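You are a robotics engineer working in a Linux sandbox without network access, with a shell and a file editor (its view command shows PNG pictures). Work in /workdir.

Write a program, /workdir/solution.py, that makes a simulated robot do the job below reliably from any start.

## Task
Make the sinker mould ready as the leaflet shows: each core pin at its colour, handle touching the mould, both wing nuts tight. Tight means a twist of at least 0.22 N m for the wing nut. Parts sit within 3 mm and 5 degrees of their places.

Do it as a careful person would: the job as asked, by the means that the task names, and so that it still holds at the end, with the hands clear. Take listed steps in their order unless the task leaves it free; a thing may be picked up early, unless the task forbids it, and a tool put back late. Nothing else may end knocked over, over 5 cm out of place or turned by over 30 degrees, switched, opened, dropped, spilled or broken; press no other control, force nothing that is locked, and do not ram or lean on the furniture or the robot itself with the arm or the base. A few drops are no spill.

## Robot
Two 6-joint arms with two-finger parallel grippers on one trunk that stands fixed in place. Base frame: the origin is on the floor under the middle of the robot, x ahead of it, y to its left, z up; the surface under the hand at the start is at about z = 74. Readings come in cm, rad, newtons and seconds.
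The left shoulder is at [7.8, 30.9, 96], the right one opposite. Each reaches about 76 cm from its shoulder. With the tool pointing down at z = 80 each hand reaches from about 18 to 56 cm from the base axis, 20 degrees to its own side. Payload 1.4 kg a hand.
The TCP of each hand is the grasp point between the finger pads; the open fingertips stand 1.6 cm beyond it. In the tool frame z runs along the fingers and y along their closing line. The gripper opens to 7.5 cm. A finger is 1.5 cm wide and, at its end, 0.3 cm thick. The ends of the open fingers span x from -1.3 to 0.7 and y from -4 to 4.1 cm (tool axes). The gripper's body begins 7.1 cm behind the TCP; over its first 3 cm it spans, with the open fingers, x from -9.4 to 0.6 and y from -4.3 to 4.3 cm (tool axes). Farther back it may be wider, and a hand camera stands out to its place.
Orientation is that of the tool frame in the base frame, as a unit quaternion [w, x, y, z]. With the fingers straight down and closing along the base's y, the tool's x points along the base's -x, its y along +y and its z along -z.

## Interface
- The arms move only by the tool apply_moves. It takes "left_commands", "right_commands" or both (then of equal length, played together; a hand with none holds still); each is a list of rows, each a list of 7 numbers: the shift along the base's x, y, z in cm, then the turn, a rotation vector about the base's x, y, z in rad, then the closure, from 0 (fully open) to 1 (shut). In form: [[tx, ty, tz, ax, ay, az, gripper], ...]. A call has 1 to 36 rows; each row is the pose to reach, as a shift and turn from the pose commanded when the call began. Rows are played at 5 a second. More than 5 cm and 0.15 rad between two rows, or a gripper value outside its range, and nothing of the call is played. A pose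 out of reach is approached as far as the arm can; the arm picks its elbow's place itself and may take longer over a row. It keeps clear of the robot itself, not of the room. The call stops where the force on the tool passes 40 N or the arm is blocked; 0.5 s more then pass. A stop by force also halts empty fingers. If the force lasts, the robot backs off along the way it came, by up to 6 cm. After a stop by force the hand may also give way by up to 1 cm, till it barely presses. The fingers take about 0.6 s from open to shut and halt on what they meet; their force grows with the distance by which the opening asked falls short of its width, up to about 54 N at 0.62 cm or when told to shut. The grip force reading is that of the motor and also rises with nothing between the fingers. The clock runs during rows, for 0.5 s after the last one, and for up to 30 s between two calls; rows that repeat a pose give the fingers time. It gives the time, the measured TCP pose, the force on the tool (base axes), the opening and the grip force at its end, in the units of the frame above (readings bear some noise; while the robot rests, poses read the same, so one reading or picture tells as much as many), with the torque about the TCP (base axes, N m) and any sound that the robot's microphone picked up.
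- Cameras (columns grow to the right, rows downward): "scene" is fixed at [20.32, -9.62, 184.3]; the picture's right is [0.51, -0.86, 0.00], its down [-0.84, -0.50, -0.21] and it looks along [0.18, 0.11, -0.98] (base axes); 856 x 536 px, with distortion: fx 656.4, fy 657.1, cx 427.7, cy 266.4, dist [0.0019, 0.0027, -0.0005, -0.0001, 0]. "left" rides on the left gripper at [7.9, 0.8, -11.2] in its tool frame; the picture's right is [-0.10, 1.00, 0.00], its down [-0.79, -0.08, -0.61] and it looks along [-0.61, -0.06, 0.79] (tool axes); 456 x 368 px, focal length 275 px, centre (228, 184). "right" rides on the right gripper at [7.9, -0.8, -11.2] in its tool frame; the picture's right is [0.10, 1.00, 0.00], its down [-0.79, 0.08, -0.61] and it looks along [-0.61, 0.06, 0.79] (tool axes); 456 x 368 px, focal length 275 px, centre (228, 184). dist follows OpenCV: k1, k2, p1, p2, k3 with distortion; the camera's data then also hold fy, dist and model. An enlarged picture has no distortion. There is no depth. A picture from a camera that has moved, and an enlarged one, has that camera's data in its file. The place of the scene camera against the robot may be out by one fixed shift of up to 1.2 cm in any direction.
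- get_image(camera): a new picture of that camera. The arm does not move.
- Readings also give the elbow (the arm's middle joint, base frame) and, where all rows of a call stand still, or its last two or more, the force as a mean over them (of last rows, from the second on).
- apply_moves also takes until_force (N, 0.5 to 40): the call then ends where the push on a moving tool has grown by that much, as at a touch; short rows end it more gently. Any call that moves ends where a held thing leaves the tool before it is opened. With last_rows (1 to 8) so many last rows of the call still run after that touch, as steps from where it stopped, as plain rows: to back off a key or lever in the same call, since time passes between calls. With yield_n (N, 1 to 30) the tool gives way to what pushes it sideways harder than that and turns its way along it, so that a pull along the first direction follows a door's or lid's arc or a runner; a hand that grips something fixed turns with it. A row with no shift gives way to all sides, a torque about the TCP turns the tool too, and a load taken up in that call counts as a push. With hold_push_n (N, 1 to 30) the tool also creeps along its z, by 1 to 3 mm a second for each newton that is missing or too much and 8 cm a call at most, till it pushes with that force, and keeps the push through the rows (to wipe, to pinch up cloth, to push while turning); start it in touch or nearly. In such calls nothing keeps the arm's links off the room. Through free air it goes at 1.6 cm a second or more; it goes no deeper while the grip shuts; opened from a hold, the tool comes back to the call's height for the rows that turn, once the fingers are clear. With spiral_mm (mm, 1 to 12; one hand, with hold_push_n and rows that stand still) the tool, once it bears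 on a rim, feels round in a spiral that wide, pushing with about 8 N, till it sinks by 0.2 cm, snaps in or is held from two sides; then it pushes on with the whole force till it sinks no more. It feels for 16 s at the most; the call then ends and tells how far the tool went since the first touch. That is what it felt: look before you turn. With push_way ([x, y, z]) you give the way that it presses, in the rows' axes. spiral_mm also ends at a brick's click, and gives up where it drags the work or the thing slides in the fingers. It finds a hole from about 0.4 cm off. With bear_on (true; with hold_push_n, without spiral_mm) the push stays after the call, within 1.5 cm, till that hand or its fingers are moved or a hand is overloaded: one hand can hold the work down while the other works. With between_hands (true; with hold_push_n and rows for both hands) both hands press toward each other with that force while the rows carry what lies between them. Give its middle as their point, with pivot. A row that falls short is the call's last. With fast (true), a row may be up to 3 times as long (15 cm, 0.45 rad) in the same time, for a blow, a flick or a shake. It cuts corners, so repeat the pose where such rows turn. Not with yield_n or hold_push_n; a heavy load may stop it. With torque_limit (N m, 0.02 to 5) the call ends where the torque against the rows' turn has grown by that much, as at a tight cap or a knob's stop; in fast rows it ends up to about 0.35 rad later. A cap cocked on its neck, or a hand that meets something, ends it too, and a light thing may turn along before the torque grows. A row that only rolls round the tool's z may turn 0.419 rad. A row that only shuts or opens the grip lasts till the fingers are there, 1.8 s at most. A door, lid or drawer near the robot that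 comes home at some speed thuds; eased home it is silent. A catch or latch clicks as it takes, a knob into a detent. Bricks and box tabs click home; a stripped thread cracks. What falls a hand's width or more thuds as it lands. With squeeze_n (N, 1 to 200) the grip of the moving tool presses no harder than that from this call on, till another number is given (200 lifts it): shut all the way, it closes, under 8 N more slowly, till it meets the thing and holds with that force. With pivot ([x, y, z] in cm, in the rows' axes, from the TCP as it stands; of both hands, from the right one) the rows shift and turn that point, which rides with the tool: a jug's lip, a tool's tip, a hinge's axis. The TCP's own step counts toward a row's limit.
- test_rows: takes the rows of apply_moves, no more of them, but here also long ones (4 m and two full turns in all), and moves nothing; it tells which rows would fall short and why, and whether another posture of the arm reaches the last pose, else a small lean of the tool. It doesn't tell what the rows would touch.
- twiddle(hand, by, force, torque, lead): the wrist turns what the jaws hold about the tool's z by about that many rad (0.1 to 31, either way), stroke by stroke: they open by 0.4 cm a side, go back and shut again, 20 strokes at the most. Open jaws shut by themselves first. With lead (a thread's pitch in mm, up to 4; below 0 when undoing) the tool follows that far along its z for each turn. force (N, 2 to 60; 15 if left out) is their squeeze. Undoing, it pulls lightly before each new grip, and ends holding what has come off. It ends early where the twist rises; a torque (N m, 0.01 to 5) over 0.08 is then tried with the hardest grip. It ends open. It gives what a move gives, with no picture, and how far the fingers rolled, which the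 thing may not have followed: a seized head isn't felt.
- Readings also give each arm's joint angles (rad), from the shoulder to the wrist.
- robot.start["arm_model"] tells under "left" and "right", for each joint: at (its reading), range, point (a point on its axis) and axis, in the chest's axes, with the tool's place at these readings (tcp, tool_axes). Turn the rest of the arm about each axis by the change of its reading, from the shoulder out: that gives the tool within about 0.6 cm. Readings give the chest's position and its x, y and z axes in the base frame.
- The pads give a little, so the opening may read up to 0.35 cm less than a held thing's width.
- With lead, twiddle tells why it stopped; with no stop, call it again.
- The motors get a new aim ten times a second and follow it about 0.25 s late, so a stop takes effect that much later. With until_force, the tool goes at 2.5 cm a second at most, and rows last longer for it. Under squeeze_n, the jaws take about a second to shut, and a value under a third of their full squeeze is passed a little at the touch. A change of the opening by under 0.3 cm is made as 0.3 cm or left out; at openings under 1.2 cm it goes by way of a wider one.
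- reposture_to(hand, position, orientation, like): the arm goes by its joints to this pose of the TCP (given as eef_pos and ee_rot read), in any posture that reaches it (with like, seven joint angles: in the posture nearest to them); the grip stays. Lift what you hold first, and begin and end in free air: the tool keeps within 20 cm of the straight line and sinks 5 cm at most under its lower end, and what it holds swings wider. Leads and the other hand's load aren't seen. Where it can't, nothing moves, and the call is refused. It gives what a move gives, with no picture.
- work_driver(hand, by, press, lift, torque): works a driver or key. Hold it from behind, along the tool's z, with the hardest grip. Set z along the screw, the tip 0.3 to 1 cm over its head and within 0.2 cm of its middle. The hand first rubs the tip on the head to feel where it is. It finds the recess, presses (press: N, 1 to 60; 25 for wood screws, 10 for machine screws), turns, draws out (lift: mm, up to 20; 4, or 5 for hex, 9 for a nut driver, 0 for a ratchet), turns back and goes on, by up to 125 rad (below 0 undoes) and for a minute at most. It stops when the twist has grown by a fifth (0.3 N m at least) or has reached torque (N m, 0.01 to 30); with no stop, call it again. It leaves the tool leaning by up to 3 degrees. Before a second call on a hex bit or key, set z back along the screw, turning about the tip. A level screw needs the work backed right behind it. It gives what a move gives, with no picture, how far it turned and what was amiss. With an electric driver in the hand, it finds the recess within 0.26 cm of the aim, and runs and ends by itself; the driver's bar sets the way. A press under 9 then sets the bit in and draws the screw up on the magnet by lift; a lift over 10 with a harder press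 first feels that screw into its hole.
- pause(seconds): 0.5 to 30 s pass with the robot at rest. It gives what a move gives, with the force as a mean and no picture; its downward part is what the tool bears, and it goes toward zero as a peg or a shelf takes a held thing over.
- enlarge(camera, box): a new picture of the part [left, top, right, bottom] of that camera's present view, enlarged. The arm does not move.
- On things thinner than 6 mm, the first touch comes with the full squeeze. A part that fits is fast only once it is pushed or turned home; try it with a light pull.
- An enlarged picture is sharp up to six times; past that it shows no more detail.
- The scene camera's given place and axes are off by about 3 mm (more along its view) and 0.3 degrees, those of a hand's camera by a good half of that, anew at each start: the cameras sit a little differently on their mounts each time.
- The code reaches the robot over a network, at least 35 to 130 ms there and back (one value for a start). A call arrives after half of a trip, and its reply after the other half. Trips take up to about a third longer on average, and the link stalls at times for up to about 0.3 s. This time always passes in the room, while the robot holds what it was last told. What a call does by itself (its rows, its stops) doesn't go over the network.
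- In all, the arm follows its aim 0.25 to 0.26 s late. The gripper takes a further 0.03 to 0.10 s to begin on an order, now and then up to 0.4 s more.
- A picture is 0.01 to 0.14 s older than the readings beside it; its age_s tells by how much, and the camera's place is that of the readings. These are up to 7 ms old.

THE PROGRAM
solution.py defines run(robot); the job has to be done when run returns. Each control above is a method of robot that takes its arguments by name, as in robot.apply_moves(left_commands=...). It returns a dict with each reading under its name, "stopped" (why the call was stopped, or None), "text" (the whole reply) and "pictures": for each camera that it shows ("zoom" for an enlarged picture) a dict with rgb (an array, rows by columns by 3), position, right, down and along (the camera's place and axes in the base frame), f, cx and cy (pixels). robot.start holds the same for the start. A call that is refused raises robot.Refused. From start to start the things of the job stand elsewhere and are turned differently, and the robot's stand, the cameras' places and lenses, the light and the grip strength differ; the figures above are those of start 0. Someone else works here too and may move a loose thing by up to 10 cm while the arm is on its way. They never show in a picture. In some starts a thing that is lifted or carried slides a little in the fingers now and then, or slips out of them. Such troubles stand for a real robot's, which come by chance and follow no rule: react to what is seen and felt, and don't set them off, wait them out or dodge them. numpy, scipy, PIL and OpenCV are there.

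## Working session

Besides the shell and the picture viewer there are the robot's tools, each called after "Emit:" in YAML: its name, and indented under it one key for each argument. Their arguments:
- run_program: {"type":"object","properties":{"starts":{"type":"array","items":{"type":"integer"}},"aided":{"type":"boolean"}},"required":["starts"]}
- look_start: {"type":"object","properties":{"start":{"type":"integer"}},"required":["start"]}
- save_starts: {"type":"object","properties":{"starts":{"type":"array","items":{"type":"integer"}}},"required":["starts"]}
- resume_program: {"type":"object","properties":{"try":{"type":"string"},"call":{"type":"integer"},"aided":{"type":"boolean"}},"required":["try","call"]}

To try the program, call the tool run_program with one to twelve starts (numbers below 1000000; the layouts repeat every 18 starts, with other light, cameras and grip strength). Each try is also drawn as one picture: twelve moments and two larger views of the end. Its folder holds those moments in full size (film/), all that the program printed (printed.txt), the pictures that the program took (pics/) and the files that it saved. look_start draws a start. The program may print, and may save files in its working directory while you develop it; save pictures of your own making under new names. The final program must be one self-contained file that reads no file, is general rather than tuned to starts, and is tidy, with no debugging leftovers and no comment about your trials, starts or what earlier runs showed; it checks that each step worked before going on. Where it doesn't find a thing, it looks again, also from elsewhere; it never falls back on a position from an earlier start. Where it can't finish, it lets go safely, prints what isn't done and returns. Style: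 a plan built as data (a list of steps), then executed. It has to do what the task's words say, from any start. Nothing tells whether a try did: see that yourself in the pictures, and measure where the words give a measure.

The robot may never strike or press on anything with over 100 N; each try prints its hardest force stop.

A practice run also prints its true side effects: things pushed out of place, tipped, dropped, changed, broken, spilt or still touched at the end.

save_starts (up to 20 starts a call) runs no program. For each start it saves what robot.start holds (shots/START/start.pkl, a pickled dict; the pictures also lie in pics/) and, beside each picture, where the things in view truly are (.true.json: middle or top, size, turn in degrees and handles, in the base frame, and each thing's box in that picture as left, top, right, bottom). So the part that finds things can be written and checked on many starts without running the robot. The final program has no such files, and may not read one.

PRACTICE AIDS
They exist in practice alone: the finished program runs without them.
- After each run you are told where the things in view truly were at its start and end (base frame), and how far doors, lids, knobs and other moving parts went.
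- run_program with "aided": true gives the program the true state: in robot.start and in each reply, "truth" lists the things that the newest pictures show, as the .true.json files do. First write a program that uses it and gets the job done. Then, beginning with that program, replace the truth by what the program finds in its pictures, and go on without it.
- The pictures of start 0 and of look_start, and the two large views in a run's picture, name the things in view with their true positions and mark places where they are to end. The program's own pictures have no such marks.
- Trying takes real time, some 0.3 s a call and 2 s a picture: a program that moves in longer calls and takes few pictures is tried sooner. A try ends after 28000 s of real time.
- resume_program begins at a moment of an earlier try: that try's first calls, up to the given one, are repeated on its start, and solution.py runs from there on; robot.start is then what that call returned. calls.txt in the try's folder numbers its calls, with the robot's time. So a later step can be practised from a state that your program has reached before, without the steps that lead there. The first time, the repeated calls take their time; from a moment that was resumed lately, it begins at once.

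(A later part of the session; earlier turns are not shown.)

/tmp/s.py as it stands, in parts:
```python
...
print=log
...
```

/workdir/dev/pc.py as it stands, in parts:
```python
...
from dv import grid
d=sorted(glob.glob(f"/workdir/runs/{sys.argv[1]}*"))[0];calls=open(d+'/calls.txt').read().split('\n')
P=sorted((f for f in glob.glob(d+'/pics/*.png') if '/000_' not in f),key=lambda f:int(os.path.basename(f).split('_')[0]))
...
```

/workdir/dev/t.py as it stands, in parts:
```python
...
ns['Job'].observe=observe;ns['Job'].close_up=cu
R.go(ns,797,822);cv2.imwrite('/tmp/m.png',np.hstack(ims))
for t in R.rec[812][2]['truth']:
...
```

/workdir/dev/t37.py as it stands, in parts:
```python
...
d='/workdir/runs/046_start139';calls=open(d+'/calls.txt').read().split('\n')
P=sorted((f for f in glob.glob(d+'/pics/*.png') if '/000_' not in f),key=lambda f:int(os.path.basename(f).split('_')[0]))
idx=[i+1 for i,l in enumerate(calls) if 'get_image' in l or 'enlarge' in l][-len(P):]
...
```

Emit:
run_program:
  starts: [216,217,218,219,220,221,222,223,224,225,226,227]
  aided: false

```text
start 216: the program ran to its end; ended at 1813 s after 1389 calls; force stops 0; side effects: none; picture: runs/063_start216/film.png
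truly, at the start (base frame, cm): sinker mould middle [46.7, -4.0, 77.1], turned -92.0 degrees; blue core pin middle [48.0, 27.7, 76.8], turned -90.0 degrees; red core pin middle [48.0, 31.3, 76.8], turned -90.0 degrees; yellow core pin middle [48.0, 34.9, 76.8], turned -90.0 degrees; red core pin middle [47.9, 16.9, 76.8], turned -90.0 degrees; blue core pin middle [48.0, 24.1, 76.8], turned -90.0 degrees; yellow core pin middle [47.9, 20.5, 76.8], turned -90.0 degrees; brass dowel middle [56.5, 29.9, 76.6], turned 90.0 degrees; brass dowel middle [41.0, 37.7, 76.6], turned 139.0 degrees; mould top middle [52.0, -36.5, 76.9], turned -98.0 degrees; thick washer middle [44.4, -25.3, 76.1], turned 82.0 degrees; thick washer middle [43.7, -30.3, 76.1], turned 82.0 degrees; wing nut middle [37.1, -37.2, 74.8], turned 77.0 degrees; wing nut middle [43.2, -47.1, 76.2], turned 52.0 degrees; clamp board middle [47.5, -35.9, 75.2], turned -98.0 degrees; pin board middle [49.3, 25.9, 75.5], turned -90.0 degrees
truly, at the end (base frame, cm): sinker mould middle [44.9, -4.3, 77.1], turned -88.0 degrees; blue core pin middle [45.4, 3.2, 77.0], turned -87.0 degrees; red core pin middle [45.8, -5.8, 77.0], turned -88.0 degrees; yellow core pin middle [46.0, -11.7, 77.0], turned -88.0 degrees; red core pin middle [45.6, 0.2, 77.0], turned -88.0 degrees; blue core pin middle [45.9, -8.7, 77.0], turned -88.0 degrees; yellow core pin middle [45.7, -2.8, 77.0], turned -88.0 degrees; brass dowel middle [49.0, -13.9, 76.8], turned 59.0 degrees; brass dowel middle [48.2, 5.6, 76.8], turned 148.0 degrees; mould top middle [47.0, -4.2, 77.7], turned -88.0 degrees; thick washer middle [46.0, 7.1, 78.6], turned 122.0 degrees; thick washer middle [46.8, -15.6, 78.6], turned 108.0 degrees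; wing nut middle [46.9, -15.6, 79.8], turned 168.0 degrees; wing nut middle [46.0, 7.2, 79.8], turned 27.0 degrees; clamp board middle [47.5, -35.9, 75.2], turned -98.0 degrees; pin board middle [49.3, 25.9, 75.5], turned -90.0 degrees
The mould is ready.

start 217: the program ran to its end; ended at 2061 s after 1567 calls; force stops 0; side effects: none; picture: runs/063_start217/film.png
truly, at the start (base frame, cm): sinker mould middle [48.6, 6.0, 77.1], turned -89.0 degrees; blue core pin middle [50.8, 36.5, 76.8], turned -84.0 degrees; red core pin middle [50.4, 40.1, 76.8], turned -84.0 degrees; yellow core pin middle [50.1, 43.7, 76.8], turned -84.0 degrees; red core pin middle [51.9, 25.8, 76.8], turned -84.0 degrees; blue core pin middle [51.2, 32.9, 76.8], turned -84.0 degrees; yellow core pin middle [51.5, 29.4, 76.8], turned -84.0 degrees; brass dowel middle [59.0, 39.6, 76.6], turned 96.0 degrees; brass dowel middle [45.7, 52.2, 75.4], turned 143.0 degrees; mould top middle [58.4, -25.6, 76.9], turned -95.0 degrees; thick washer middle [50.3, -14.9, 76.1], turned 85.0 degrees; thick washer middle [49.8, -19.8, 76.1], turned 85.0 degrees; wing nut middle [36.2, -24.3, 75.0], turned -13.0 degrees; wing nut middle [46.3, -40.6, 74.8], turned -8.0 degrees; pin board middle [52.3, 34.9, 75.5], turned -84.0 degrees; clamp board middle [53.9, -25.2, 75.2], turned -95.0 degrees
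truly, at the end (base frame, cm): sinker mould middle [47.1, 6.0, 77.1], turned -89.0 degrees; blue core pin middle [48.1, 1.6, 77.0], turned -89.0 degrees; red core pin middle [48.0, 4.6, 77.0], turned -89.0 degrees; yellow core pin middle [48.0, 7.6, 77.0], turned -89.0 degrees; red core pin middle [47.9, 10.6, 77.0], turned -89.0 degrees; blue core pin middle [47.9, 13.6, 77.0], turned -89.0 degrees; yellow core pin middle [48.1, -1.4, 77.0], turned -89.0 degrees; brass dowel middle [51.0, -3.7, 76.8], turned 34.0 degrees; mould top middle [49.2, 6.1, 77.7], turned -89.0 degrees; thick washer middle [48.4, 17.4, 78.6], turned 103.0 degrees; thick washer middle [48.7, -5.4, 78.6], turned 75.0 degrees; wing nut middle [48.4, 17.5, 79.8], turned 17.0 degrees; wing nut middle [48.8, -5.3, 79.8], turned 151.0 degrees; pin board middle [52.3, 34.9, 75.5], turned -84.0 degrees; clamp board middle [53.9, -25.2, 75.2], turned -95.0 degrees
The mould is ready.

start 218: the program ran to its end; ended at 2292 s after 1646 calls; force stops 0; side effects: none; picture: runs/063_start218/film.png
truly, at the start (base frame, cm): sinker mould middle [49.4, -6.0, 77.1], turned -94.0 degrees; blue core pin middle [50.8, 29.3, 76.8], turned -89.0 degrees; red core pin middle [50.7, 32.9, 76.8], turned -89.0 degrees; yellow core pin middle [50.7, 36.5, 76.8], turned -89.0 degrees; red core pin middle [51.0, 18.5, 76.8], turned -89.0 degrees; blue core pin middle [50.9, 25.7, 76.8], turned -89.0 degrees; yellow core pin middle [51.0, 22.1, 76.8], turned -89.0 degrees; brass dowel middle [59.3, 31.6, 76.6], turned 91.0 degrees; brass dowel middle [37.8, 8.3, 75.4], turned -82.0 degrees; mould top middle [53.6, -36.1, 76.9], turned -79.0 degrees; thick washer middle [42.8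, -28.0, 76.1], turned 101.0 degrees; thick washer middle [43.8, -32.9, 76.1], turned 101.0 degrees; wing nut middle [45.1, -39.8, 76.2], turned -79.0 degrees; wing nut middle [41.7, -49.1, 75.3], turned 164.0 degrees; clamp board middle [49.2, -37.0, 75.2], turned -79.0 degrees; pin board middle [52.1, 27.5, 75.5], turned -89.0 degrees
truly, at the end (base frame, cm): sinker mould middle [49.5, -5.6, 77.1], turned -99.0 degrees; blue core pin middle [51.5, 1.6, 77.0], turned -99.0 degrees; red core pin middle [50.1, -7.3, 77.0], turned -99.0 degrees; yellow core pin middle [49.1, -13.2, 77.0], turned -99.0 degrees; red core pin middle [51.0, -1.4, 77.0], turned -99.0 degrees; blue core pin middle [49.6, -10.3, 77.0], turned -99.0 degrees; yellow core pin middle [50.5, -4.3, 77.0], turned -99.0 degrees; brass dowel middle [51.6, -15.9, 76.8], turned 48.0 degrees; brass dowel middle [54.7, 3.4, 76.8], turned -65.0 degrees; mould top middle [51.5, -6.0, 77.7], turned -99.0 degrees; thick washer middle [52.7, 5.3, 78.6], turned 141.0 degrees; thick washer middle [49.3, -17.1, 78.6], turned 155.0 degrees; wing nut middle [52.8, 5.4, 79.8], turned 2.0 degrees; wing nut middle [49.2, -17.1, 79.8], turned -146.0 degrees; clamp board middle [49.2, -37.1, 75.2], turned -79.0 degrees; pin board middle [52.1, 27.4, 75.5], turned -89.0 degrees
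top on the mould: not as it should be: red pin in groove 4
red pin in groove 4: the red pin is not where it was
The mould is ready.

start 219: the program ran to its end; ended at 1834 s after 1430 calls; force stops 0; side effects: none; picture: runs/063_start219/film.png
truly, at the start (base frame, cm): sinker mould middle [44.0, -5.6, 77.1], turned -92.0 degrees; blue core pin middle [47.9, 30.2, 76.8], turned -95.0 degrees; red core pin middle [48.2, 33.8, 76.8], turned -95.0 degrees; yellow core pin middle [48.6, 37.4, 76.8], turned -95.0 degrees; red core pin middle [46.9, 19.5, 76.8], turned -95.0 degrees; blue core pin middle [47.6, 26.6, 76.8], turned -95.0 degrees; yellow core pin middle [47.3, 23.1, 76.8], turned -95.0 degrees; brass dowel middle [56.6, 31.6, 76.6], turned 85.0 degrees; brass dowel middle [60.7, 5.6, 75.4], turned 153.0 degrees; mould top middle [58.2, -38.5, 76.9], turned -99.0 degrees; thick washer middle [50.9, -27.2, 76.1], turned 81.0 degrees; thick washer middle [50.1, -32.1, 76.1], turned 81.0 degrees; wing nut middle [36.3, -36.3, 75.0], turned -153.0 degrees; wing nut middle [45.7, -51.4, 75.3], turned 81.0 degrees; pin board middle [49.0, 28.3, 75.5], turned -95.0 degrees; clamp board middle [53.7, -37.8, 75.2], turned -99.0 degrees
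truly, at the end (base frame, cm): sinker mould middle [44.0, -5.6, 77.1], turned -92.0 degrees; blue core pin middle [45.2, 1.8, 77.0], turned -93.0 degrees; red core pin middle [44.8, -7.2, 77.0], turned -92.0 degrees; yellow core pin middle [44.5, -13.2, 77.0], turned -93.0 degrees; red core pin middle [45.0, -1.2, 77.0], turned -92.0 degrees; blue core pin middle [44.7, -10.2, 77.0], turned -93.0 degrees; yellow core pin middle [44.9, -4.2, 77.0], turned -92.0 degrees; brass dowel middle [48.2, 4.0, 76.8], turned 76.0 degrees; brass dowel middle [47.3, -15.6, 76.8], turned 140.0 degrees; mould top middle [46.2, -5.8, 77.7], turned -92.0 degrees; thick washer middle [45.0, -17.1, 78.6], turned 58.0 degrees; thick washer middle [46.0, 5.6, 78.6], turned 118.0 degrees; wing nut middle [45.1, -17.1, 79.8], turned 177.0 degrees; wing nut middle [46.0, 5.7, 79.8], turned -171.0 degrees; clamp board middle [53.7, -37.8, 75.2], turned -99.0 degrees; pin board middle [49.0, 28.3, 75.5], turned -95.0 degrees
The mould is ready.

start 220: the program ran to its end; ended at 1915 s after 1484 calls; force stops 0; side effects: none; picture: runs/063_start220/film.png
truly, at the start (base frame, cm): sinker mould middle [44.4, -5.5, 77.1], turned -99.0 degrees; blue core pin middle [46.9, 25.6, 76.8], turned -87.0 degrees; red core pin middle [46.7, 29.2, 76.8], turned -87.0 degrees; yellow core pin middle [46.5, 32.8, 76.8], turned -87.0 degrees; red core pin middle [47.5, 14.8, 76.8], turned -87.0 degrees; blue core pin middle [47.1, 22.0, 76.8], turned -87.0 degrees; yellow core pin middle [47.3, 18.4, 76.8], turned -87.0 degrees; brass dowel middle [55.3, 28.3, 76.6], turned 93.0 degrees; brass dowel middle [40.8, 12.1, 76.6], turned -24.0 degrees; mould top middle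 [57.9, -39.8, 76.9], turned -93.0 degrees; thick washer middle [49.5, -29.2, 76.1], turned 87.0 degrees; thick washer middle [49.2, -34.2, 76.1], turned 87.0 degrees; wing nut middle [39.5, -38.7, 75.0], turned 76.0 degrees; wing nut middle [50.1, -49.3, 76.2], turned 41.0 degrees; pin board middle [48.3, 23.9, 75.5], turned -87.0 degrees; clamp board middle [53.4, -39.5, 75.2], turned -93.0 degrees
truly, at the end (base frame, cm): sinker mould middle [44.4, -5.5, 77.1], turned -99.0 degrees; blue core pin middle [44.5, -10.0, 77.0], turned -98.0 degrees; red core pin middle [44.9, -7.0, 77.0], turned -98.0 degrees; yellow core pin middle [44.0, -13.0, 77.0], turned -98.0 degrees; red core pin middle [45.8, -1.1, 77.0], turned -98.0 degrees; blue core pin middle [46.3, 1.9, 77.0], turned -98.0 degrees; yellow core pin middle [45.4, -4.1, 77.0], turned -98.0 degrees; brass dowel middle [49.5, 3.7, 76.8], turned 92.0 degrees; brass dowel middle [46.6, -15.7, 76.8], turned 3.0 degrees; mould top middle [46.5, -5.7, 77.7], turned -99.0 degrees; thick washer middle [47.5, 5.6, 78.6], turned 112.0 degrees; thick washer middle [44.1, -17.0, 78.6], turned 98.0 degrees; wing nut middle [44.1, -17.0, 79.8], turned 171.0 degrees; wing nut middle [47.6, 5.6, 79.8], turned 4.0 degrees; clamp board middle [53.4, -39.4, 75.2], turned -93.0 degrees; pin board middle [48.3, 23.9, 75.5], turned -87.0 degrees
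The mould is ready.

start 221: the program ran to its end; ended at 1926 s after 1430 calls; force stops 0; side effects: none; picture: runs/063_start221/film.png
truly, at the start (base frame, cm): sinker mould middle [46.5, -5.7, 77.1], turned -93.0 degrees; blue core pin middle [45.8, 29.0, 76.8], turned -88.0 degrees; red core pin middle [45.7, 32.6, 76.8], turned -88.0 degrees; yellow core pin middle [45.6, 36.2, 76.8], turned -88.0 degrees; red core pin middle [46.2, 18.2, 76.8], turned -88.0 degrees; blue core pin middle [45.9, 25.4, 76.8], turned -88.0 degrees; yellow core pin middle [46.1, 21.8, 76.8], turned -88.0 degrees; brass dowel middle [54.2, 31.5, 76.6], turned 92.0 degrees; brass dowel middle [38.2, 35.5, 76.6], turned -79.0 degrees; mould top middle [54.7, -35.9, 76.9], turned -90.0 degrees; thick washer middle [45.8, -25.9, 76.1], turned 90.0 degrees; thick washer middle [45.8, -30.9, 76.1], turned 90.0 degrees; wing nut middle [39.8, -38.6, 75.0], turned 47.0 degrees; wing nut middle [37.4, -47.9, 75.0], turned -33.0 degrees; pin board middle [47.2, 27.2, 75.5], turned -88.0 degrees; clamp board middle [50.2, -35.9, 75.2], turned -90.0 degrees
truly, at the end (base frame, cm): sinker mould middle [44.3, -5.8, 77.1], turned -92.0 degrees; blue core pin middle [45.3, 1.7, 77.0], turned -92.0 degrees; red core pin middle [45.1, -7.3, 77.0], turned -91.0 degrees; yellow core pin middle [44.9, -13.3, 77.0], turned -92.0 degrees; red core pin middle [45.2, -1.3, 77.0], turned -92.0 degrees; blue core pin middle [45.0, -10.3, 77.0], turned -92.0 degrees; yellow core pin middle [45.1, -4.3, 77.0], turned -92.0 degrees; brass dowel middle [47.7, -15.7, 76.8], turned 55.0 degrees; mould top middle [46.4, -5.8, 77.7], turned -92.0 degrees; thick washer middle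 [45.5, -17.2, 78.6], turned 89.0 degrees; thick washer middle [46.1, 5.5, 78.6], turned 133.0 degrees; wing nut middle [45.4, -17.2, 79.8], turned 26.0 degrees; wing nut middle [46.1, 5.5, 79.8], turned 9.0 degrees; clamp board middle [50.2, -35.9, 75.2], turned -90.0 degrees; pin board middle [47.2, 27.2, 75.5], turned -88.0 degrees
left nut on its stud: the nut is not where it was
The mould is ready.

start 222: the program ran to its end; ended at 1943 s after 1467 calls; force stops 0; side effects: none; picture: runs/063_start222/film.png
truly, at the start (base frame, cm): sinker mould middle [52.8, 0.0, 77.1], turned -89.0 degrees; blue core pin middle [55.4, 32.2, 76.8], turned -87.0 degrees; red core pin middle [55.2, 35.8, 76.8], turned -87.0 degrees; yellow core pin middle [54.9, 39.4, 76.8], turned -87.0 degrees; red core pin middle [56.0, 21.4, 76.8], turned -87.0 degrees; blue core pin middle [55.6, 28.6, 76.8], turned -87.0 degrees; yellow core pin middle [55.8, 25.0, 76.8], turned -87.0 degrees; brass dowel middle [63.7, 34.9, 76.6], turned 93.0 degrees; brass dowel middle [45.0, 42.7, 75.4], turned 4.0 degrees; mould top middle [59.7, -32.3, 76.9], turned -82.0 degrees; thick washer middle [49.4, -23.5, 76.1], turned 98.0 degrees; thick washer middle [50.1, -28.5, 76.1], turned 98.0 degrees; wing nut middle [44.8, -33.5, 75.0], turned 52.0 degrees; wing nut middle [53.9, -38.4, 76.2], turned 130.0 degrees; clamp board middle [55.2, -32.9, 75.2], turned -82.0 degrees; pin board middle [56.8, 30.5, 75.5], turned -87.0 degrees
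truly, at the end (base frame, cm): sinker mould middle [53.0, -0.4, 77.1], turned -87.0 degrees; blue core pin middle [54.1, -4.8, 77.0], turned -87.0 degrees; red core pin middle [54.0, -1.8, 77.0], turned -87.0 degrees; yellow core pin middle [54.2, -7.8, 77.0], turned -87.0 degrees; red core pin middle [53.7, 4.1, 77.0], turned -87.0 degrees; blue core pin middle [53.5, 7.1, 77.0], turned -87.0 degrees; yellow core pin middle [53.8, 1.1, 77.0], turned -87.0 degrees; brass dowel middle [57.2, -10.0, 76.8], turned 59.0 degrees; mould top middle [55.1, -0.3, 77.7], turned -87.0 degrees; thick washer middle [53.9, 11.0, 78.6], turned 138.0 degrees; thick washer middle [55.0, -11.8, 78.6], turned 139.0 degrees; wing nut middle [55.0, -11.7, 79.8], turned 6.0 degrees; wing nut middle [53.9, 11.0, 79.8], turned -161.0 degrees; clamp board middle [55.2, -32.9, 75.2], turned -82.0 degrees; pin board middle [56.8, 30.4, 75.5], turned -87.0 degrees
The mould is ready.

start 223: the program ran to its end; ended at 1979 s after 1506 calls; force stops 0; side effects: none; picture: runs/063_start223/film.png
truly, at the start (base frame, cm): sinker mould middle [49.8, -0.6, 77.1], turned -83.0 degrees; blue core pin middle [57.3, 35.4, 76.8], turned -94.0 degrees; red core pin middle [57.5, 38.9, 76.8], turned -94.0 degrees; yellow core pin middle [57.8, 42.5, 76.8], turned -94.0 degrees; red core pin middle [56.5, 24.6, 76.8], turned -94.0 degrees; blue core pin middle [57.0, 31.8, 76.8], turned -94.0 degrees; yellow core pin middle [56.8, 28.2, 76.8], turned -94.0 degrees; brass dowel middle [65.9, 37.0, 76.6], turned 86.0 degrees; brass dowel middle [62.4, 45.1, 76.6], turned -152.0 degrees; mould top middle [61.6, -33.2, 76.9], turned -86.0 degrees; thick washer middle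 [51.9, -23.9, 76.1], turned 94.0 degrees; thick washer middle [52.3, -28.9, 76.1], turned 94.0 degrees; wing nut middle [42.9, -33.9, 75.0], turned -44.0 degrees; wing nut middle [51.7, -41.3, 76.2], turned 143.0 degrees; clamp board middle [57.1, -33.6, 75.2], turned -86.0 degrees; pin board middle [58.5, 33.5, 75.5], turned -94.0 degrees
truly, at the end (base frame, cm): sinker mould middle [48.9, -0.4, 77.1], turned -89.0 degrees; blue core pin middle [49.8, -4.9, 77.0], turned -89.0 degrees; red core pin middle [49.7, 4.0, 77.0], turned -89.0 degrees; yellow core pin middle [49.8, -7.9, 77.0], turned -89.0 degrees; red core pin middle [49.8, -2.0, 77.0], turned -89.0 degrees; blue core pin middle [49.6, 7.0, 77.0], turned -89.0 degrees; yellow core pin middle [49.7, 1.0, 77.0], turned -89.0 degrees; brass dowel middle [52.7, -10.2, 76.8], turned 34.0 degrees; mould top middle [51.0, -0.5, 77.7], turned -89.0 degrees; thick washer middle [50.1, 10.9, 78.6], turned 136.0 degrees; thick washer middle [50.5, -11.9, 78.6], turned 104.0 degrees; wing nut middle [50.5, -11.8, 79.8], turned -61.0 degrees; wing nut middle [50.2, 11.0, 79.8], turned -169.0 degrees; clamp board middle [57.1, -33.6, 75.2], turned -86.0 degrees; pin board middle [58.5, 33.5, 75.5], turned -94.0 degrees
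top on the mould: stopped in row 5 (right hand): the held thing left the tool; the commanded pose is now the measured one
The mould is ready.

start 224: the program ran to its end; ended at 2349 s after 1685 calls; force stops 0; side effects: none; picture: runs/063_start224/film.png
truly, at the start (base frame, cm): sinker mould middle [54.5, 4.6, 77.1], turned -93.0 degrees; blue core pin middle [53.5, 39.2, 76.8], turned -88.0 degrees; red core pin middle [53.4, 42.8, 76.8], turned -88.0 degrees; yellow core pin middle [53.3, 46.4, 76.8], turned -88.0 degrees; red core pin middle [53.8, 28.4, 76.8], turned -88.0 degrees; blue core pin middle [53.6, 35.6, 76.8], turned -88.0 degrees; yellow core pin middle [53.7, 32.0, 76.8], turned -88.0 degrees; brass dowel middle [61.9, 41.6, 76.6], turned 92.0 degrees; brass dowel middle [64.6, 9.2, 75.4], turned -52.0 degrees; mould top middle [56.2, -27.7, 76.9], turned -65.0 degrees; thick washer middle [43.7, -22.5, 76.1], turned 115.0 degrees; thick washer middle [45.9, -27.0, 76.1], turned 115.0 degrees; wing nut middle [47.5, -32.9, 76.2], turned -54.0 degrees; wing nut middle [52.3, -47.2, 74.8], turned -170.0 degrees; clamp board middle [52.1, -29.6, 75.2], turned -65.0 degrees; pin board middle [54.8, 37.4, 75.5], turned -88.0 degrees
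truly, at the end (base frame, cm): sinker mould middle [54.3, 4.5, 77.1], turned -89.0 degrees; blue core pin middle [55.1, 12.1, 77.0], turned -89.0 degrees; red core pin middle [55.3, 3.1, 77.0], turned -89.0 degrees; yellow core pin middle [55.3, -2.9, 77.0], turned -89.0 degrees; red core pin middle [55.2, 9.1, 77.0], turned -89.0 degrees; blue core pin middle [55.3, 0.1, 77.0], turned -89.0 degrees; yellow core pin middle [55.2, 6.1, 77.0], turned -89.0 degrees; brass dowel middle [57.9, 14.4, 76.8], turned 80.0 degrees; brass dowel middle [58.2, -5.2, 76.8], turned -79.0 degrees; mould top middle [56.5, 4.7, 77.7], turned -89.0 degrees; thick washer middle [55.6, 16.0, 78.6], turned 173.0 degrees; thick washer middle [56.0, -6.9, 78.6], turned -135.0 degrees; wing nut middle [55.6, 16.0, 79.8], turned 17.0 degrees; wing nut middle [56.0, -6.8, 79.8], turned 118.0 degrees; pin board middle [54.8, 37.4, 75.5], turned -88.0 degrees; clamp board middle [52.1, -29.6, 75.2], turned -65.0 degrees
right nut on its stud: the fingers closed to 0.0 cm on the nut
The mould is ready.

start 225: the program ran to its end; ended at 1974 s after 1479 calls; force stops 0; side effects: none; picture: runs/063_start225/film.png
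truly, at the start (base frame, cm): sinker mould middle [50.7, -3.3, 77.1], turned -88.0 degrees; blue core pin middle [52.1, 29.1, 76.8], turned -94.0 degrees; red core pin middle [52.3, 32.7, 76.8], turned -94.0 degrees; yellow core pin middle [52.6, 36.3, 76.8], turned -94.0 degrees; red core pin middle [51.4, 18.4, 76.8], turned -94.0 degrees; blue core pin middle [51.8, 25.5, 76.8], turned -94.0 degrees; yellow core pin middle [51.6, 21.9, 76.8], turned -94.0 degrees; brass dowel middle [60.7, 30.8, 76.6], turned 86.0 degrees; brass dowel middle [40.3, 14.3, 75.4], turned -152.0 degrees; mould top middle [54.9, -34.0, 76.9], turned -87.0 degrees; thick washer middle [45.4, -24.5, 76.1], turned 93.0 degrees; thick washer middle [45.7, -29.5, 76.1], turned 93.0 degrees; wing nut middle [46.1, -36.5, 76.2], turned -87.0 degrees; wing nut middle [48.2, -55.2, 75.0], turned 15.0 degrees; clamp board middle [50.4, -34.2, 75.2], turned -87.0 degrees; pin board middle [53.3, 27.2, 75.5], turned -94.0 degrees
truly, at the end (base frame, cm): sinker mould middle [50.9, -3.1, 77.1], turned -88.0 degrees; blue core pin middle [51.8, -7.6, 77.0], turned -89.0 degrees; red core pin middle [51.8, -4.6, 77.0], turned -88.0 degrees; yellow core pin middle [52.0, -10.6, 77.0], turned -88.0 degrees; red core pin middle [51.6, 1.4, 77.0], turned -88.0 degrees; blue core pin middle [51.5, 4.4, 77.0], turned -88.0 degrees; yellow core pin middle [51.7, -1.6, 77.0], turned -88.0 degrees; brass dowel middle [54.9, -12.8, 76.8], turned 58.0 degrees; brass dowel middle [54.3, 6.7, 76.8], turned 148.0 degrees; mould top middle [53.1, -3.1, 77.7], turned -88.0 degrees; thick washer middle [52.7, -14.5, 78.6], turned 137.0 degrees; thick washer middle [52.0, 8.3, 78.6], turned 135.0 degrees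; wing nut middle [52.7, -14.5, 79.8], turned -13.0 degrees; wing nut middle [52.1, 8.3, 79.8], turned 14.0 degrees; clamp board middle [50.4, -34.2, 75.2], turned -87.0 degrees; pin board middle [53.3, 27.2, 75.5], turned -94.0 degrees
The mould is ready.

start 226: the program ran to its end; ended at 1931 s after 1447 calls; force stops 0; side effects: none; picture: runs/063_start226/film.png
truly, at the start (base frame, cm): sinker mould middle [49.2, -5.2, 77.1], turned -92.0 degrees; blue core pin middle [51.0, 27.3, 76.8], turned -79.0 degrees; red core pin middle [50.3, 30.8, 76.8], turned -79.0 degrees; yellow core pin middle [49.6, 34.3, 76.8], turned -79.0 degrees; red core pin middle [53.1, 16.7, 76.8], turned -79.0 degrees; blue core pin middle [51.7, 23.7, 76.8], turned -79.0 degrees; yellow core pin middle [52.4, 20.2, 76.8], turned -79.0 degrees; brass dowel middle [58.9, 31.1, 76.6], turned 101.0 degrees; brass dowel middle [48.4, 13.0, 76.6], turned 48.0 degrees; mould top middle [57.5, -36.0, 76.9], turned -94.0 degrees; thick washer middle [49.3, -25.4, 76.1], turned 86.0 degrees; thick washer middle [48.9, -30.4, 76.1], turned 86.0 degrees; wing nut middle [39.6, -35.8, 75.0], turned 131.0 degrees; wing nut middle [40.4, -53.5, 75.0], turned 77.0 degrees; clamp board middle [53.0, -35.7, 75.2], turned -94.0 degrees; pin board middle [52.6, 25.8, 75.5], turned -79.0 degrees
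truly, at the end (base frame, cm): sinker mould middle [48.3, -5.0, 77.1], turned -93.0 degrees; blue core pin middle [48.9, -9.5, 77.0], turned -93.0 degrees; red core pin middle [49.0, -6.5, 77.0], turned -93.0 degrees; yellow core pin middle [49.1, -3.6, 77.0], turned -93.0 degrees; red core pin middle [49.3, -0.6, 77.0], turned -93.0 degrees; blue core pin middle [49.4, 2.4, 77.0], turned -93.0 degrees; yellow core pin middle [48.7, -12.5, 77.0], turned -93.0 degrees; brass dowel middle [51.5, -15.0, 76.8], turned 54.0 degrees; brass dowel middle [52.5, 4.6, 76.8], turned 76.0 degrees; mould top middle [50.5, -5.1, 77.7], turned -93.0 degrees; thick washer middle [50.3, 6.2, 78.6], turned 118.0 degrees; thick washer middle [49.2, -16.5, 78.6], turned 73.0 degrees; wing nut middle [50.3, 6.3, 79.8], turned 166.0 degrees; wing nut middle [49.2, -16.5, 79.8], turned 164.0 degrees; clamp board middle [53.0, -35.7, 75.2], turned -94.0 degrees; pin board middle [52.6, 25.7, 75.5], turned -79.0 degrees
The mould is ready.

start 227: the program ran to its end; ended at 1925 s after 1440 calls; force stops 0; side effects: none; picture: runs/063_start227/film.png
truly, at the start (base frame, cm): sinker mould middle [50.6, -4.8, 77.1], turned -85.0 degrees; blue core pin middle [51.8, 26.6, 76.8], turned -86.0 degrees; red core pin middle [51.5, 30.2, 76.8], turned -86.0 degrees; yellow core pin middle [51.3, 33.8, 76.8], turned -86.0 degrees; red core pin middle [52.6, 15.8, 76.8], turned -86.0 degrees; blue core pin middle [52.1, 23.0, 76.8], turned -86.0 degrees; yellow core pin middle [52.3, 19.4, 76.8], turned -86.0 degrees; brass dowel middle [60.1, 29.4, 76.6], turned 94.0 degrees; brass dowel middle [38.6, 21.6, 75.4], turned -25.0 degrees; mould top middle [52.7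, -35.7, 76.9], turned -71.0 degrees; thick washer middle [40.9, -29.1, 76.1], turned 109.0 degrees; thick washer middle [42.5, -33.8, 76.1], turned 109.0 degrees; wing nut middle [38.9, -42.8, 75.0], turned 29.0 degrees; wing nut middle [45.4, -48.0, 76.2], turned -47.0 degrees; pin board middle [53.2, 24.9, 75.5], turned -86.0 degrees; clamp board middle [48.4, -37.1, 75.2], turned -71.0 degrees
truly, at the end (base frame, cm): sinker mould middle [51.1, -5.4, 77.1], turned -81.0 degrees; blue core pin middle [52.7, -9.8, 77.0], turned -81.0 degrees; red core pin middle [52.2, -6.8, 77.0], turned -81.0 degrees; yellow core pin middle [53.1, -12.7, 77.0], turned -81.0 degrees; red core pin middle [51.3, -0.9, 77.0], turned -81.0 degrees; blue core pin middle [50.7, 2.1, 77.0], turned -81.0 degrees; yellow core pin middle [51.7, -3.8, 77.0], turned -81.0 degrees; brass dowel middle [56.3, -14.5, 76.8], turned 65.0 degrees; brass dowel middle [53.2, 4.8, 76.8], turned -70.0 degrees; mould top middle [53.2, -5.2, 77.7], turned -81.0 degrees; thick washer middle [50.7, 6.0, 78.6], turned 159.0 degrees; thick washer middle [54.4, -16.4, 78.6], turned 158.0 degrees; wing nut middle [54.3, -16.4, 79.8], turned 3.0 degrees; wing nut middle [50.8, 6.1, 79.8], turned 19.0 degrees; clamp board middle [48.1, -37.8, 75.2], turned -72.0 degrees; pin board middle [53.2, 24.9, 75.5], turned -86.0 degrees
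The mould is ready.
```

```bash
cd /workdir; cmp solution.py dev/good_063.py && echo same; ls runs | tail -14; ls runs/063_start218 runs/063_start218/film; cat runs/063_start218/printed.txt; tail -3 runs/063_start218/calls.txt
```

```text
same
061_start155
062_start166
063_start216
063_start217
063_start218
063_start219
063_start220
063_start221
063_start222
063_start223
063_start224
063_start225
063_start226
063_start227
runs/063_start218:
calls.txt
film
film.png
pics
printed.txt
solution.py

runs/063_start218/film:
00_0s.png
01_56s.png
02_109s.png
03_226s.png
04_353s.png
05_546s.png
06_754s.png
07_935s.png
08_1153s.png
09_1585s.png
10_1955s.png
11_2292s.png
top on the mould: not as it should be: red pin in groove 4
red pin in groove 4: the red pin is not where it was
The mould is ready.
1644 2285.7 s enlarge
1645 2287.6 s apply_moves
1646 2291.6 s apply_moves
```

View /workdir/runs/063_start223/film.png

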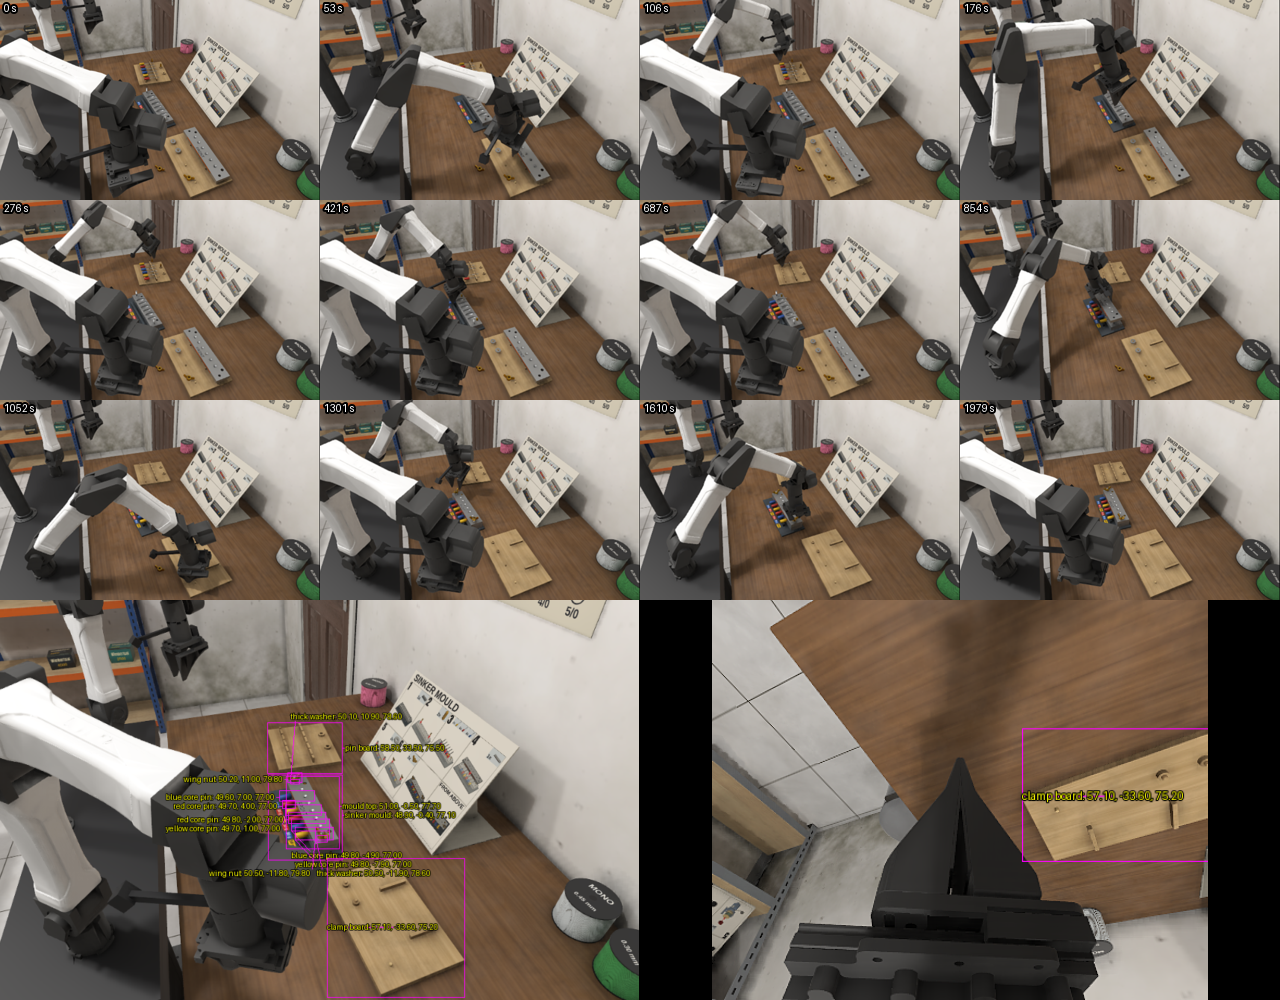

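```bash
cd /workdir/dev; cat > fin.py <<'E'
"fin.py run first last : the mould, rectified, in the last wide hand pictures of each try"
import glob,sys,os,json,cv2,numpy as np
rows=[]
for n in range(int(sys.argv[2]),int(sys.argv[3])+1):
    d=f'/workdir/runs/{sys.argv[1]}_start{n}'
    P=sorted((f for f in glob.glob(d+'/pics/*.png') if 'zoom' not in f),key=lambda f:int(os.path.basename(f).split('_')[0]))
    def score(f):
        im=cv2.imread(f).astype(int);b,g,r=im[...,0],im[...,1],im[...,2]
        return min((b-r>50).sum(),((r-g>70)&(r-b>70)).sum(),((g-b>70)&(r-b>90)).sum())
    f=max(P[-8:],key=score);im=cv2.imread(f)
    cv2.putText(im,f'{n} {os.path.basename(f)}',(3,15),0,.5,(0,255,255),1);rows.append(im)
while len(rows)%4:rows.append(rows[0]*0)
cv2.imwrite('/tmp/m.png',np.vstack([np.hstack(rows[i:i+4]) for i in range(0,len(rows),4)]))
E
python fin.py 063 216 227
```

```text
(no output)
```

View /tmp/m.png

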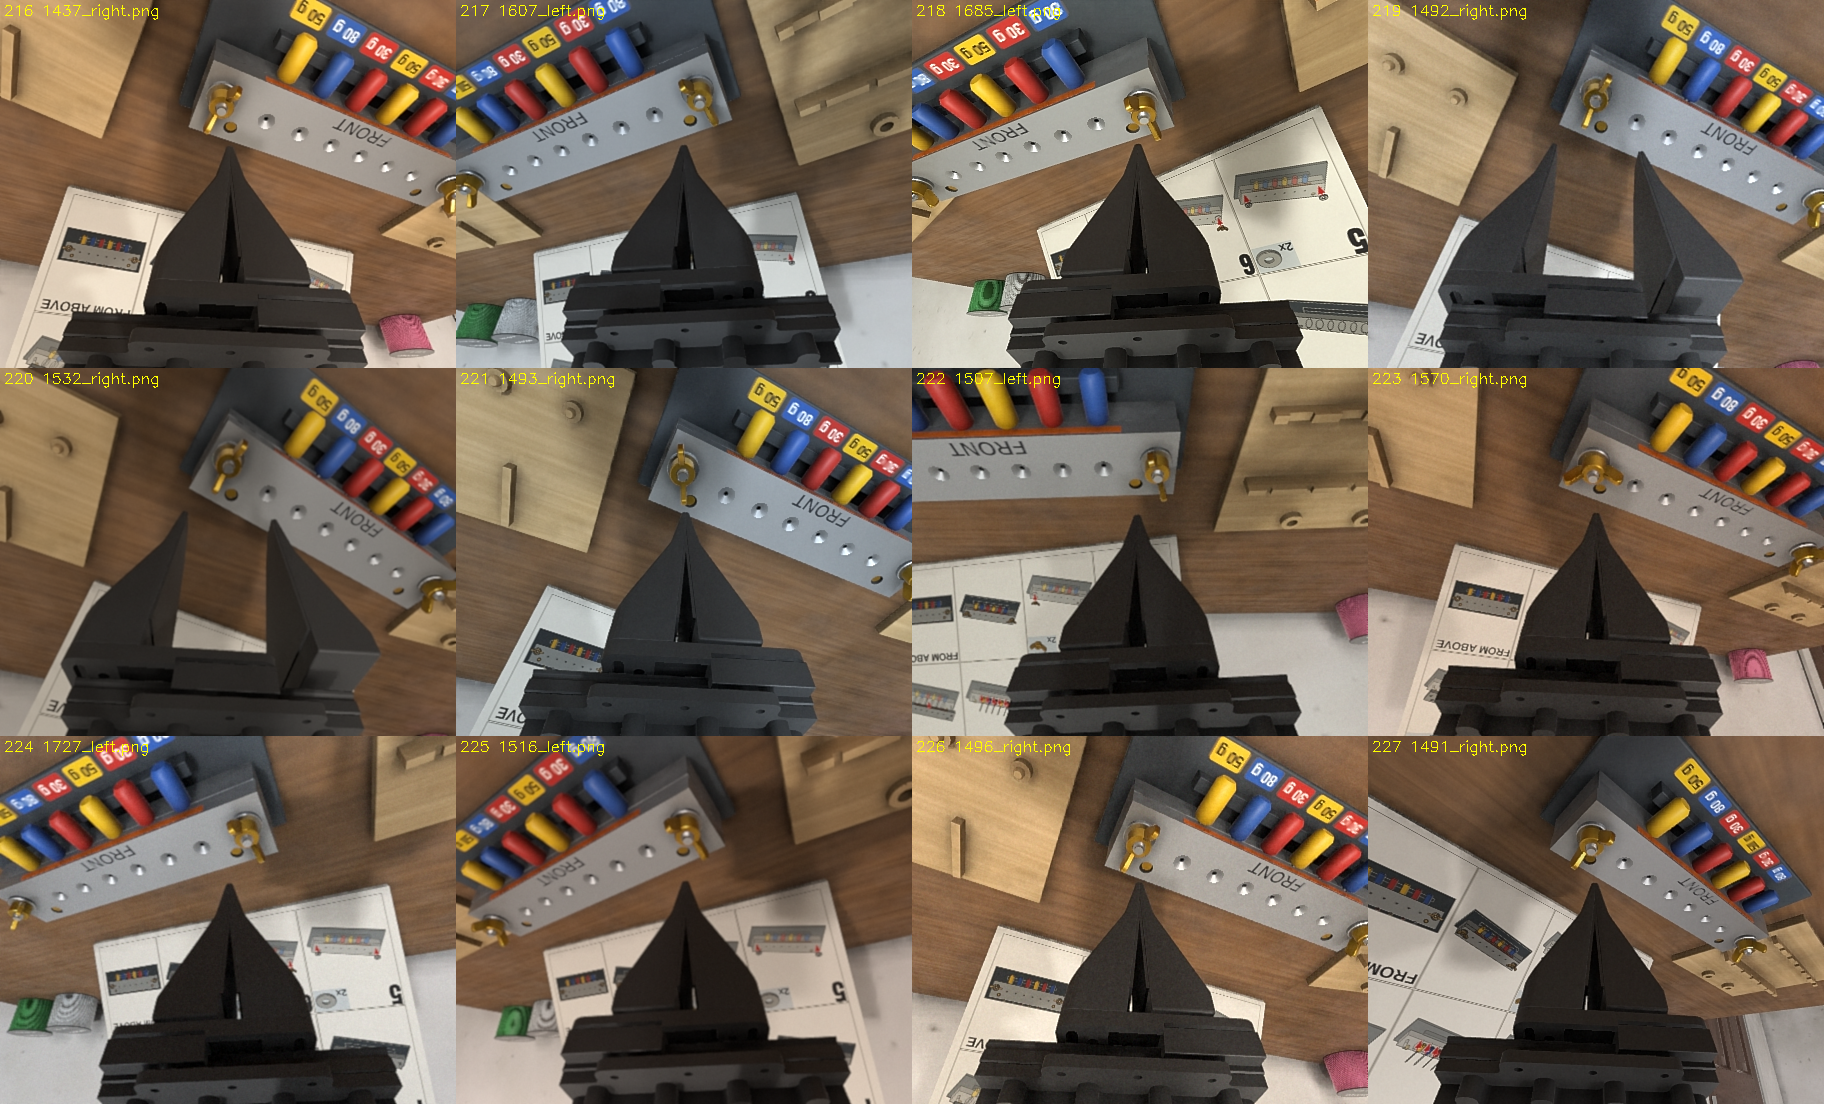

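```bash
cd /workdir/runs; for n in 218 221 223 224; do echo == $n; awk '{print $1,$2,$4}' 063_start$n/calls.txt | awk 'NR%150==0' | tr '\n' ';'; echo; done; head -c 600 063_start218/calls.txt; ls 063_start218/pics | sed -n '1,6p;700,706p'
```

```text
== 218
150 250.9 apply_moves;300 425.5 get_image;450 580.3 apply_moves;600 734.2 reposture_to;750 934.7 apply_moves;900 1114.5 apply_moves;1050 1284.0 enlarge;1200 1521.1 apply_moves;1350 1771.2 apply_moves;1500 2070.6 apply_moves;
== 221
150 248.8 apply_moves;300 421.0 apply_moves;450 573.6 apply_moves;600 723.3 enlarge;750 890.5 apply_moves;900 1061.3 get_image;1050 1275.3 enlarge;1200 1539.8 apply_moves;1350 1841.3 get_image;
== 223
150 245.0 apply_moves;300 408.7 apply_moves;450 558.8 apply_moves;600 705.2 apply_moves;750 897.3 get_image;900 1050.3 enlarge;1050 1243.1 reposture_to;1200 1498.7 get_image;1350 1776.0 apply_moves;1500 1969.5 enlarge;
== 224
150 247.1 apply_moves;300 424.6 apply_moves;450 570.2 get_image;600 709.3 get_image;750 902.0 get_image;900 1073.3 apply_moves;1050 1325.7 apply_moves;1200 1518.5 apply_moves;1350 1817.9 apply_moves;1500 2075.1 apply_moves;1650 2308.6 get_image;
1 0.8 s reposture_to
2 4.9 s apply_moves
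3 5.7 s reposture_to
4 9.1 s apply_moves
5 9.9 s reposture_to
6 13.3 s apply_moves
7 13.4 s get_image
8 16.1 s apply_moves
9 16.2 s get_image
10 18.3 s apply_moves
11 18.4 s get_image
12 21.4 s apply_moves
13 21.6 s get_image
14 26.6 s apply_moves
15 26.8 s get_image
16 33.4 s apply_moves
17 33.5 s get_image
18 36.6 s apply_moves
19 36.7 s get_image
20 39.7 s apply_moves
21 39.8 s get_image
22 43.0 s apply_moves
23 43.1 s get_image
24 50.1 s apply_moves
25 50.2 s get_image
26 55.8 s apply_moves
27 55.9 s get_image
28 58.8 s apply_moves
29 58.9 s get_ima000_left.json
000_left.png
000_right.json
000_right.png
000_scene.json
000_scene.png
214_zoom.png
220_left.json
220_left.png
221_zoom.json
221_zoom.png
222_zoom.json
222_zoom.png
```

```bash
cd /workdir/dev; cat > sheet.py <<'E'
"sheet.py try t0 t1 n [scale] [kind]: n pictures between two robot times"
import glob,cv2,sys,os,numpy as np
d=sorted(glob.glob(f"/workdir/runs/{sys.argv[1]}*"))[0];calls=[l.split() for l in open(d+'/calls.txt')]
P=sorted((f for f in glob.glob(d+'/pics/*.png') if '/000_' not in f),key=lambda f:int(os.path.basename(f).split('_')[0]))
C=[c for c in calls if c[-1] in('get_image','enlarge')][-len(P):]
t0,t1,n=map(float,sys.argv[2:5]);k=float(sys.argv[5]) if len(sys.argv)>5 else .5;kind=sys.argv[6] if len(sys.argv)>6 else 'get_image'
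S=[(c,p) for c,p in zip(C,P) if t0<=float(c[1])<=t1 and (c[-1]==kind or kind=='all')];print(len(S))
S=[S[int(i)] for i in np.linspace(0,len(S)-1,min(int(n),len(S)))];ims=[]
for c,p in S:
    im=cv2.resize(cv2.imread(p),(int(456*k),int(368*k)),interpolation=cv2.INTER_AREA);cv2.putText(im,f'{c[0]} {c[1]}s',(3,12),0,.42,(0,255,255),1);ims.append(im)
w=int(4/k)
while len(ims)%w:ims.append(ims[0]*0)
cv2.imwrite('/tmp/m.png',np.vstack([np.hstack(ims[i:i+w]) for i in range(0,len(ims),w)]))
E
python sheet.py 063_start218 720 1000 48
```

```text
45
```

View /tmp/m.png

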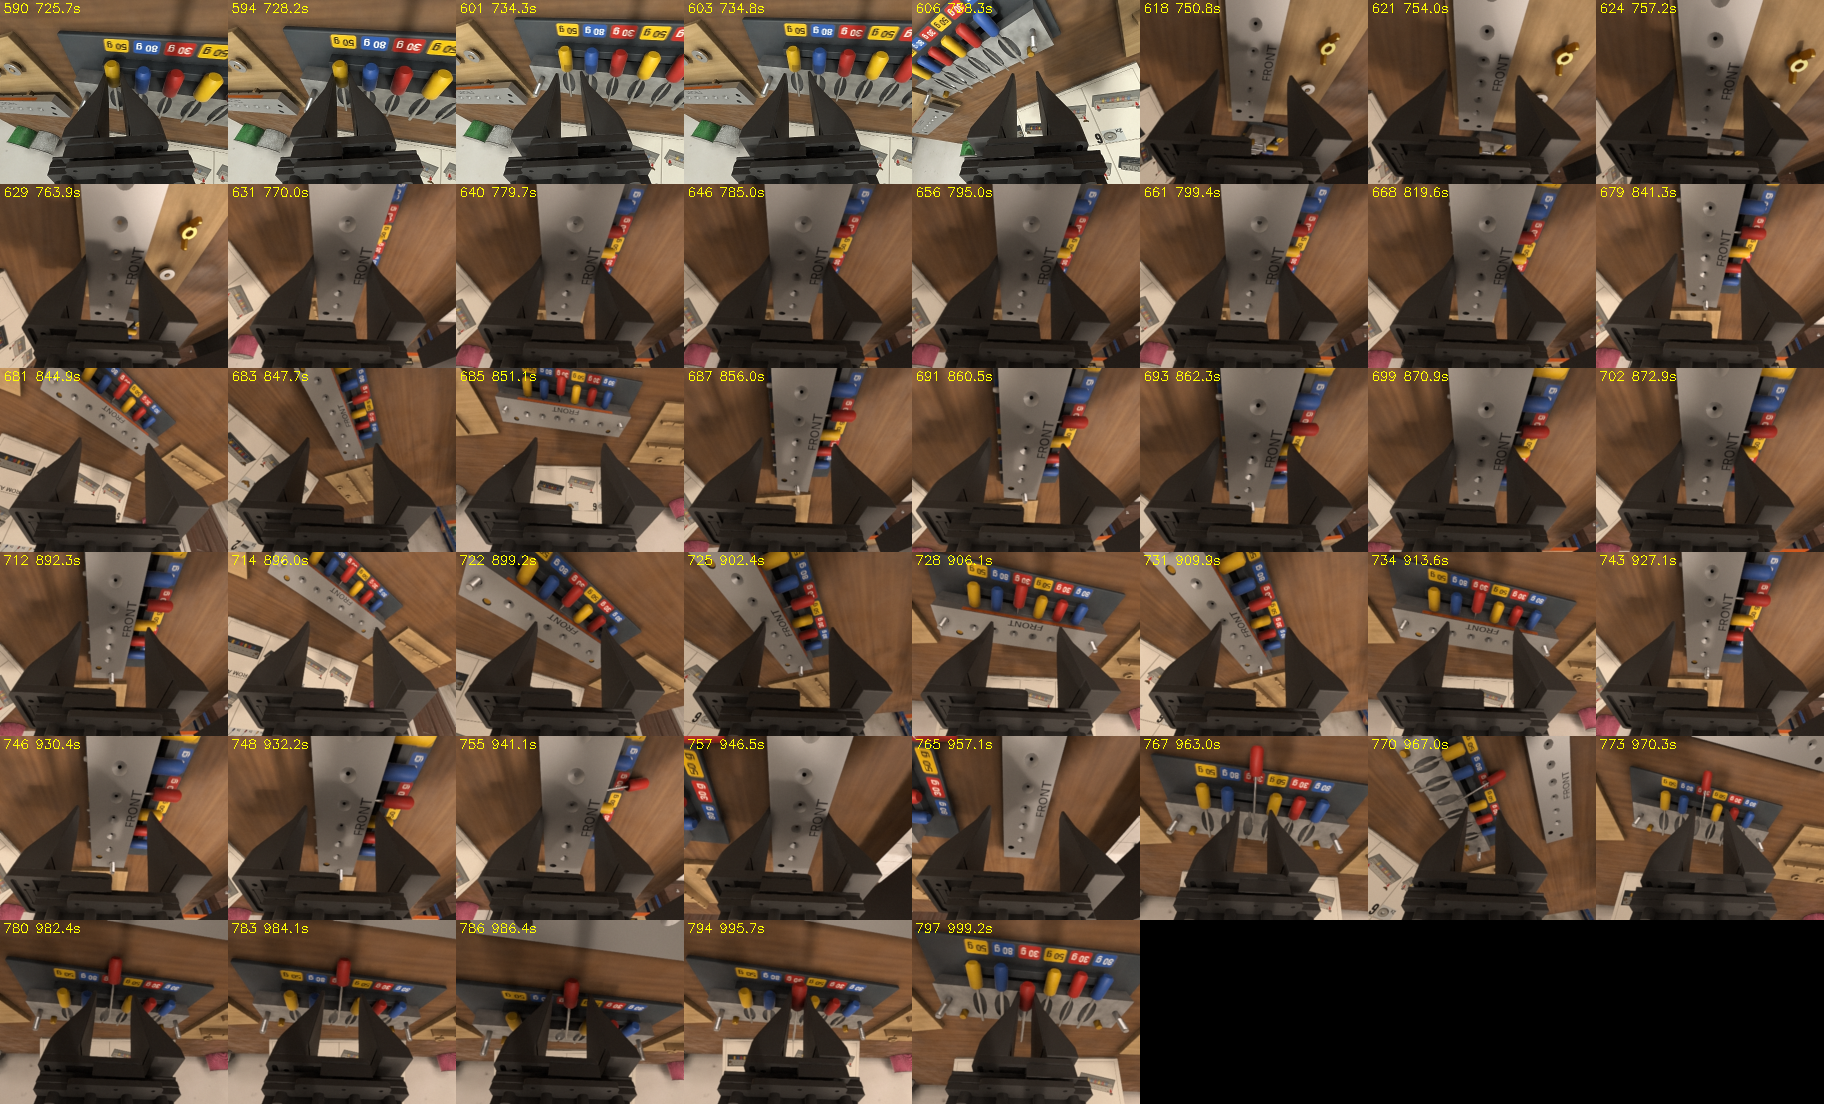

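```bash
cd /workdir/dev; python sheet.py 063_start223 770 900 24; cp /tmp/m.png /tmp/m1.png; python sheet.py 063_start217 800 960 8 0.5; cp /tmp/m.png /tmp/m2.png; python sheet.py 063_start217 2030 2070 4 1 all; cp /tmp/m.png /tmp/m3.png; python -c "
import cv2,numpy as np
I=[cv2.imread(f'/tmp/m{i}.png') for i in (1,2,3)];w=max(i.shape[1] for i in I)
cv2.imwrite('/tmp/a.png',np.vstack([np.pad(i,((0,0),(0,w-i.shape[1]),(0,0))) for i in I]))"
python sheet.py 063_start221 985 1090 24; cp /tmp/m.png /tmp/m1.png; python sheet.py 063_start224 1150 1400 32; cp /tmp/m.png /tmp/m2.png; python -c "
import cv2,numpy as np
I=[cv2.imread(f'/tmp/m{i}.png') for i in (1,2)];w=max(i.shape[1] for i in I)
cv2.imwrite('/tmp/b.png',np.vstack([np.pad(i,((0,0),(0,w-i.shape[1]),(0,0))) for i in I]))"
```

```text
19
35
21
21
27
```

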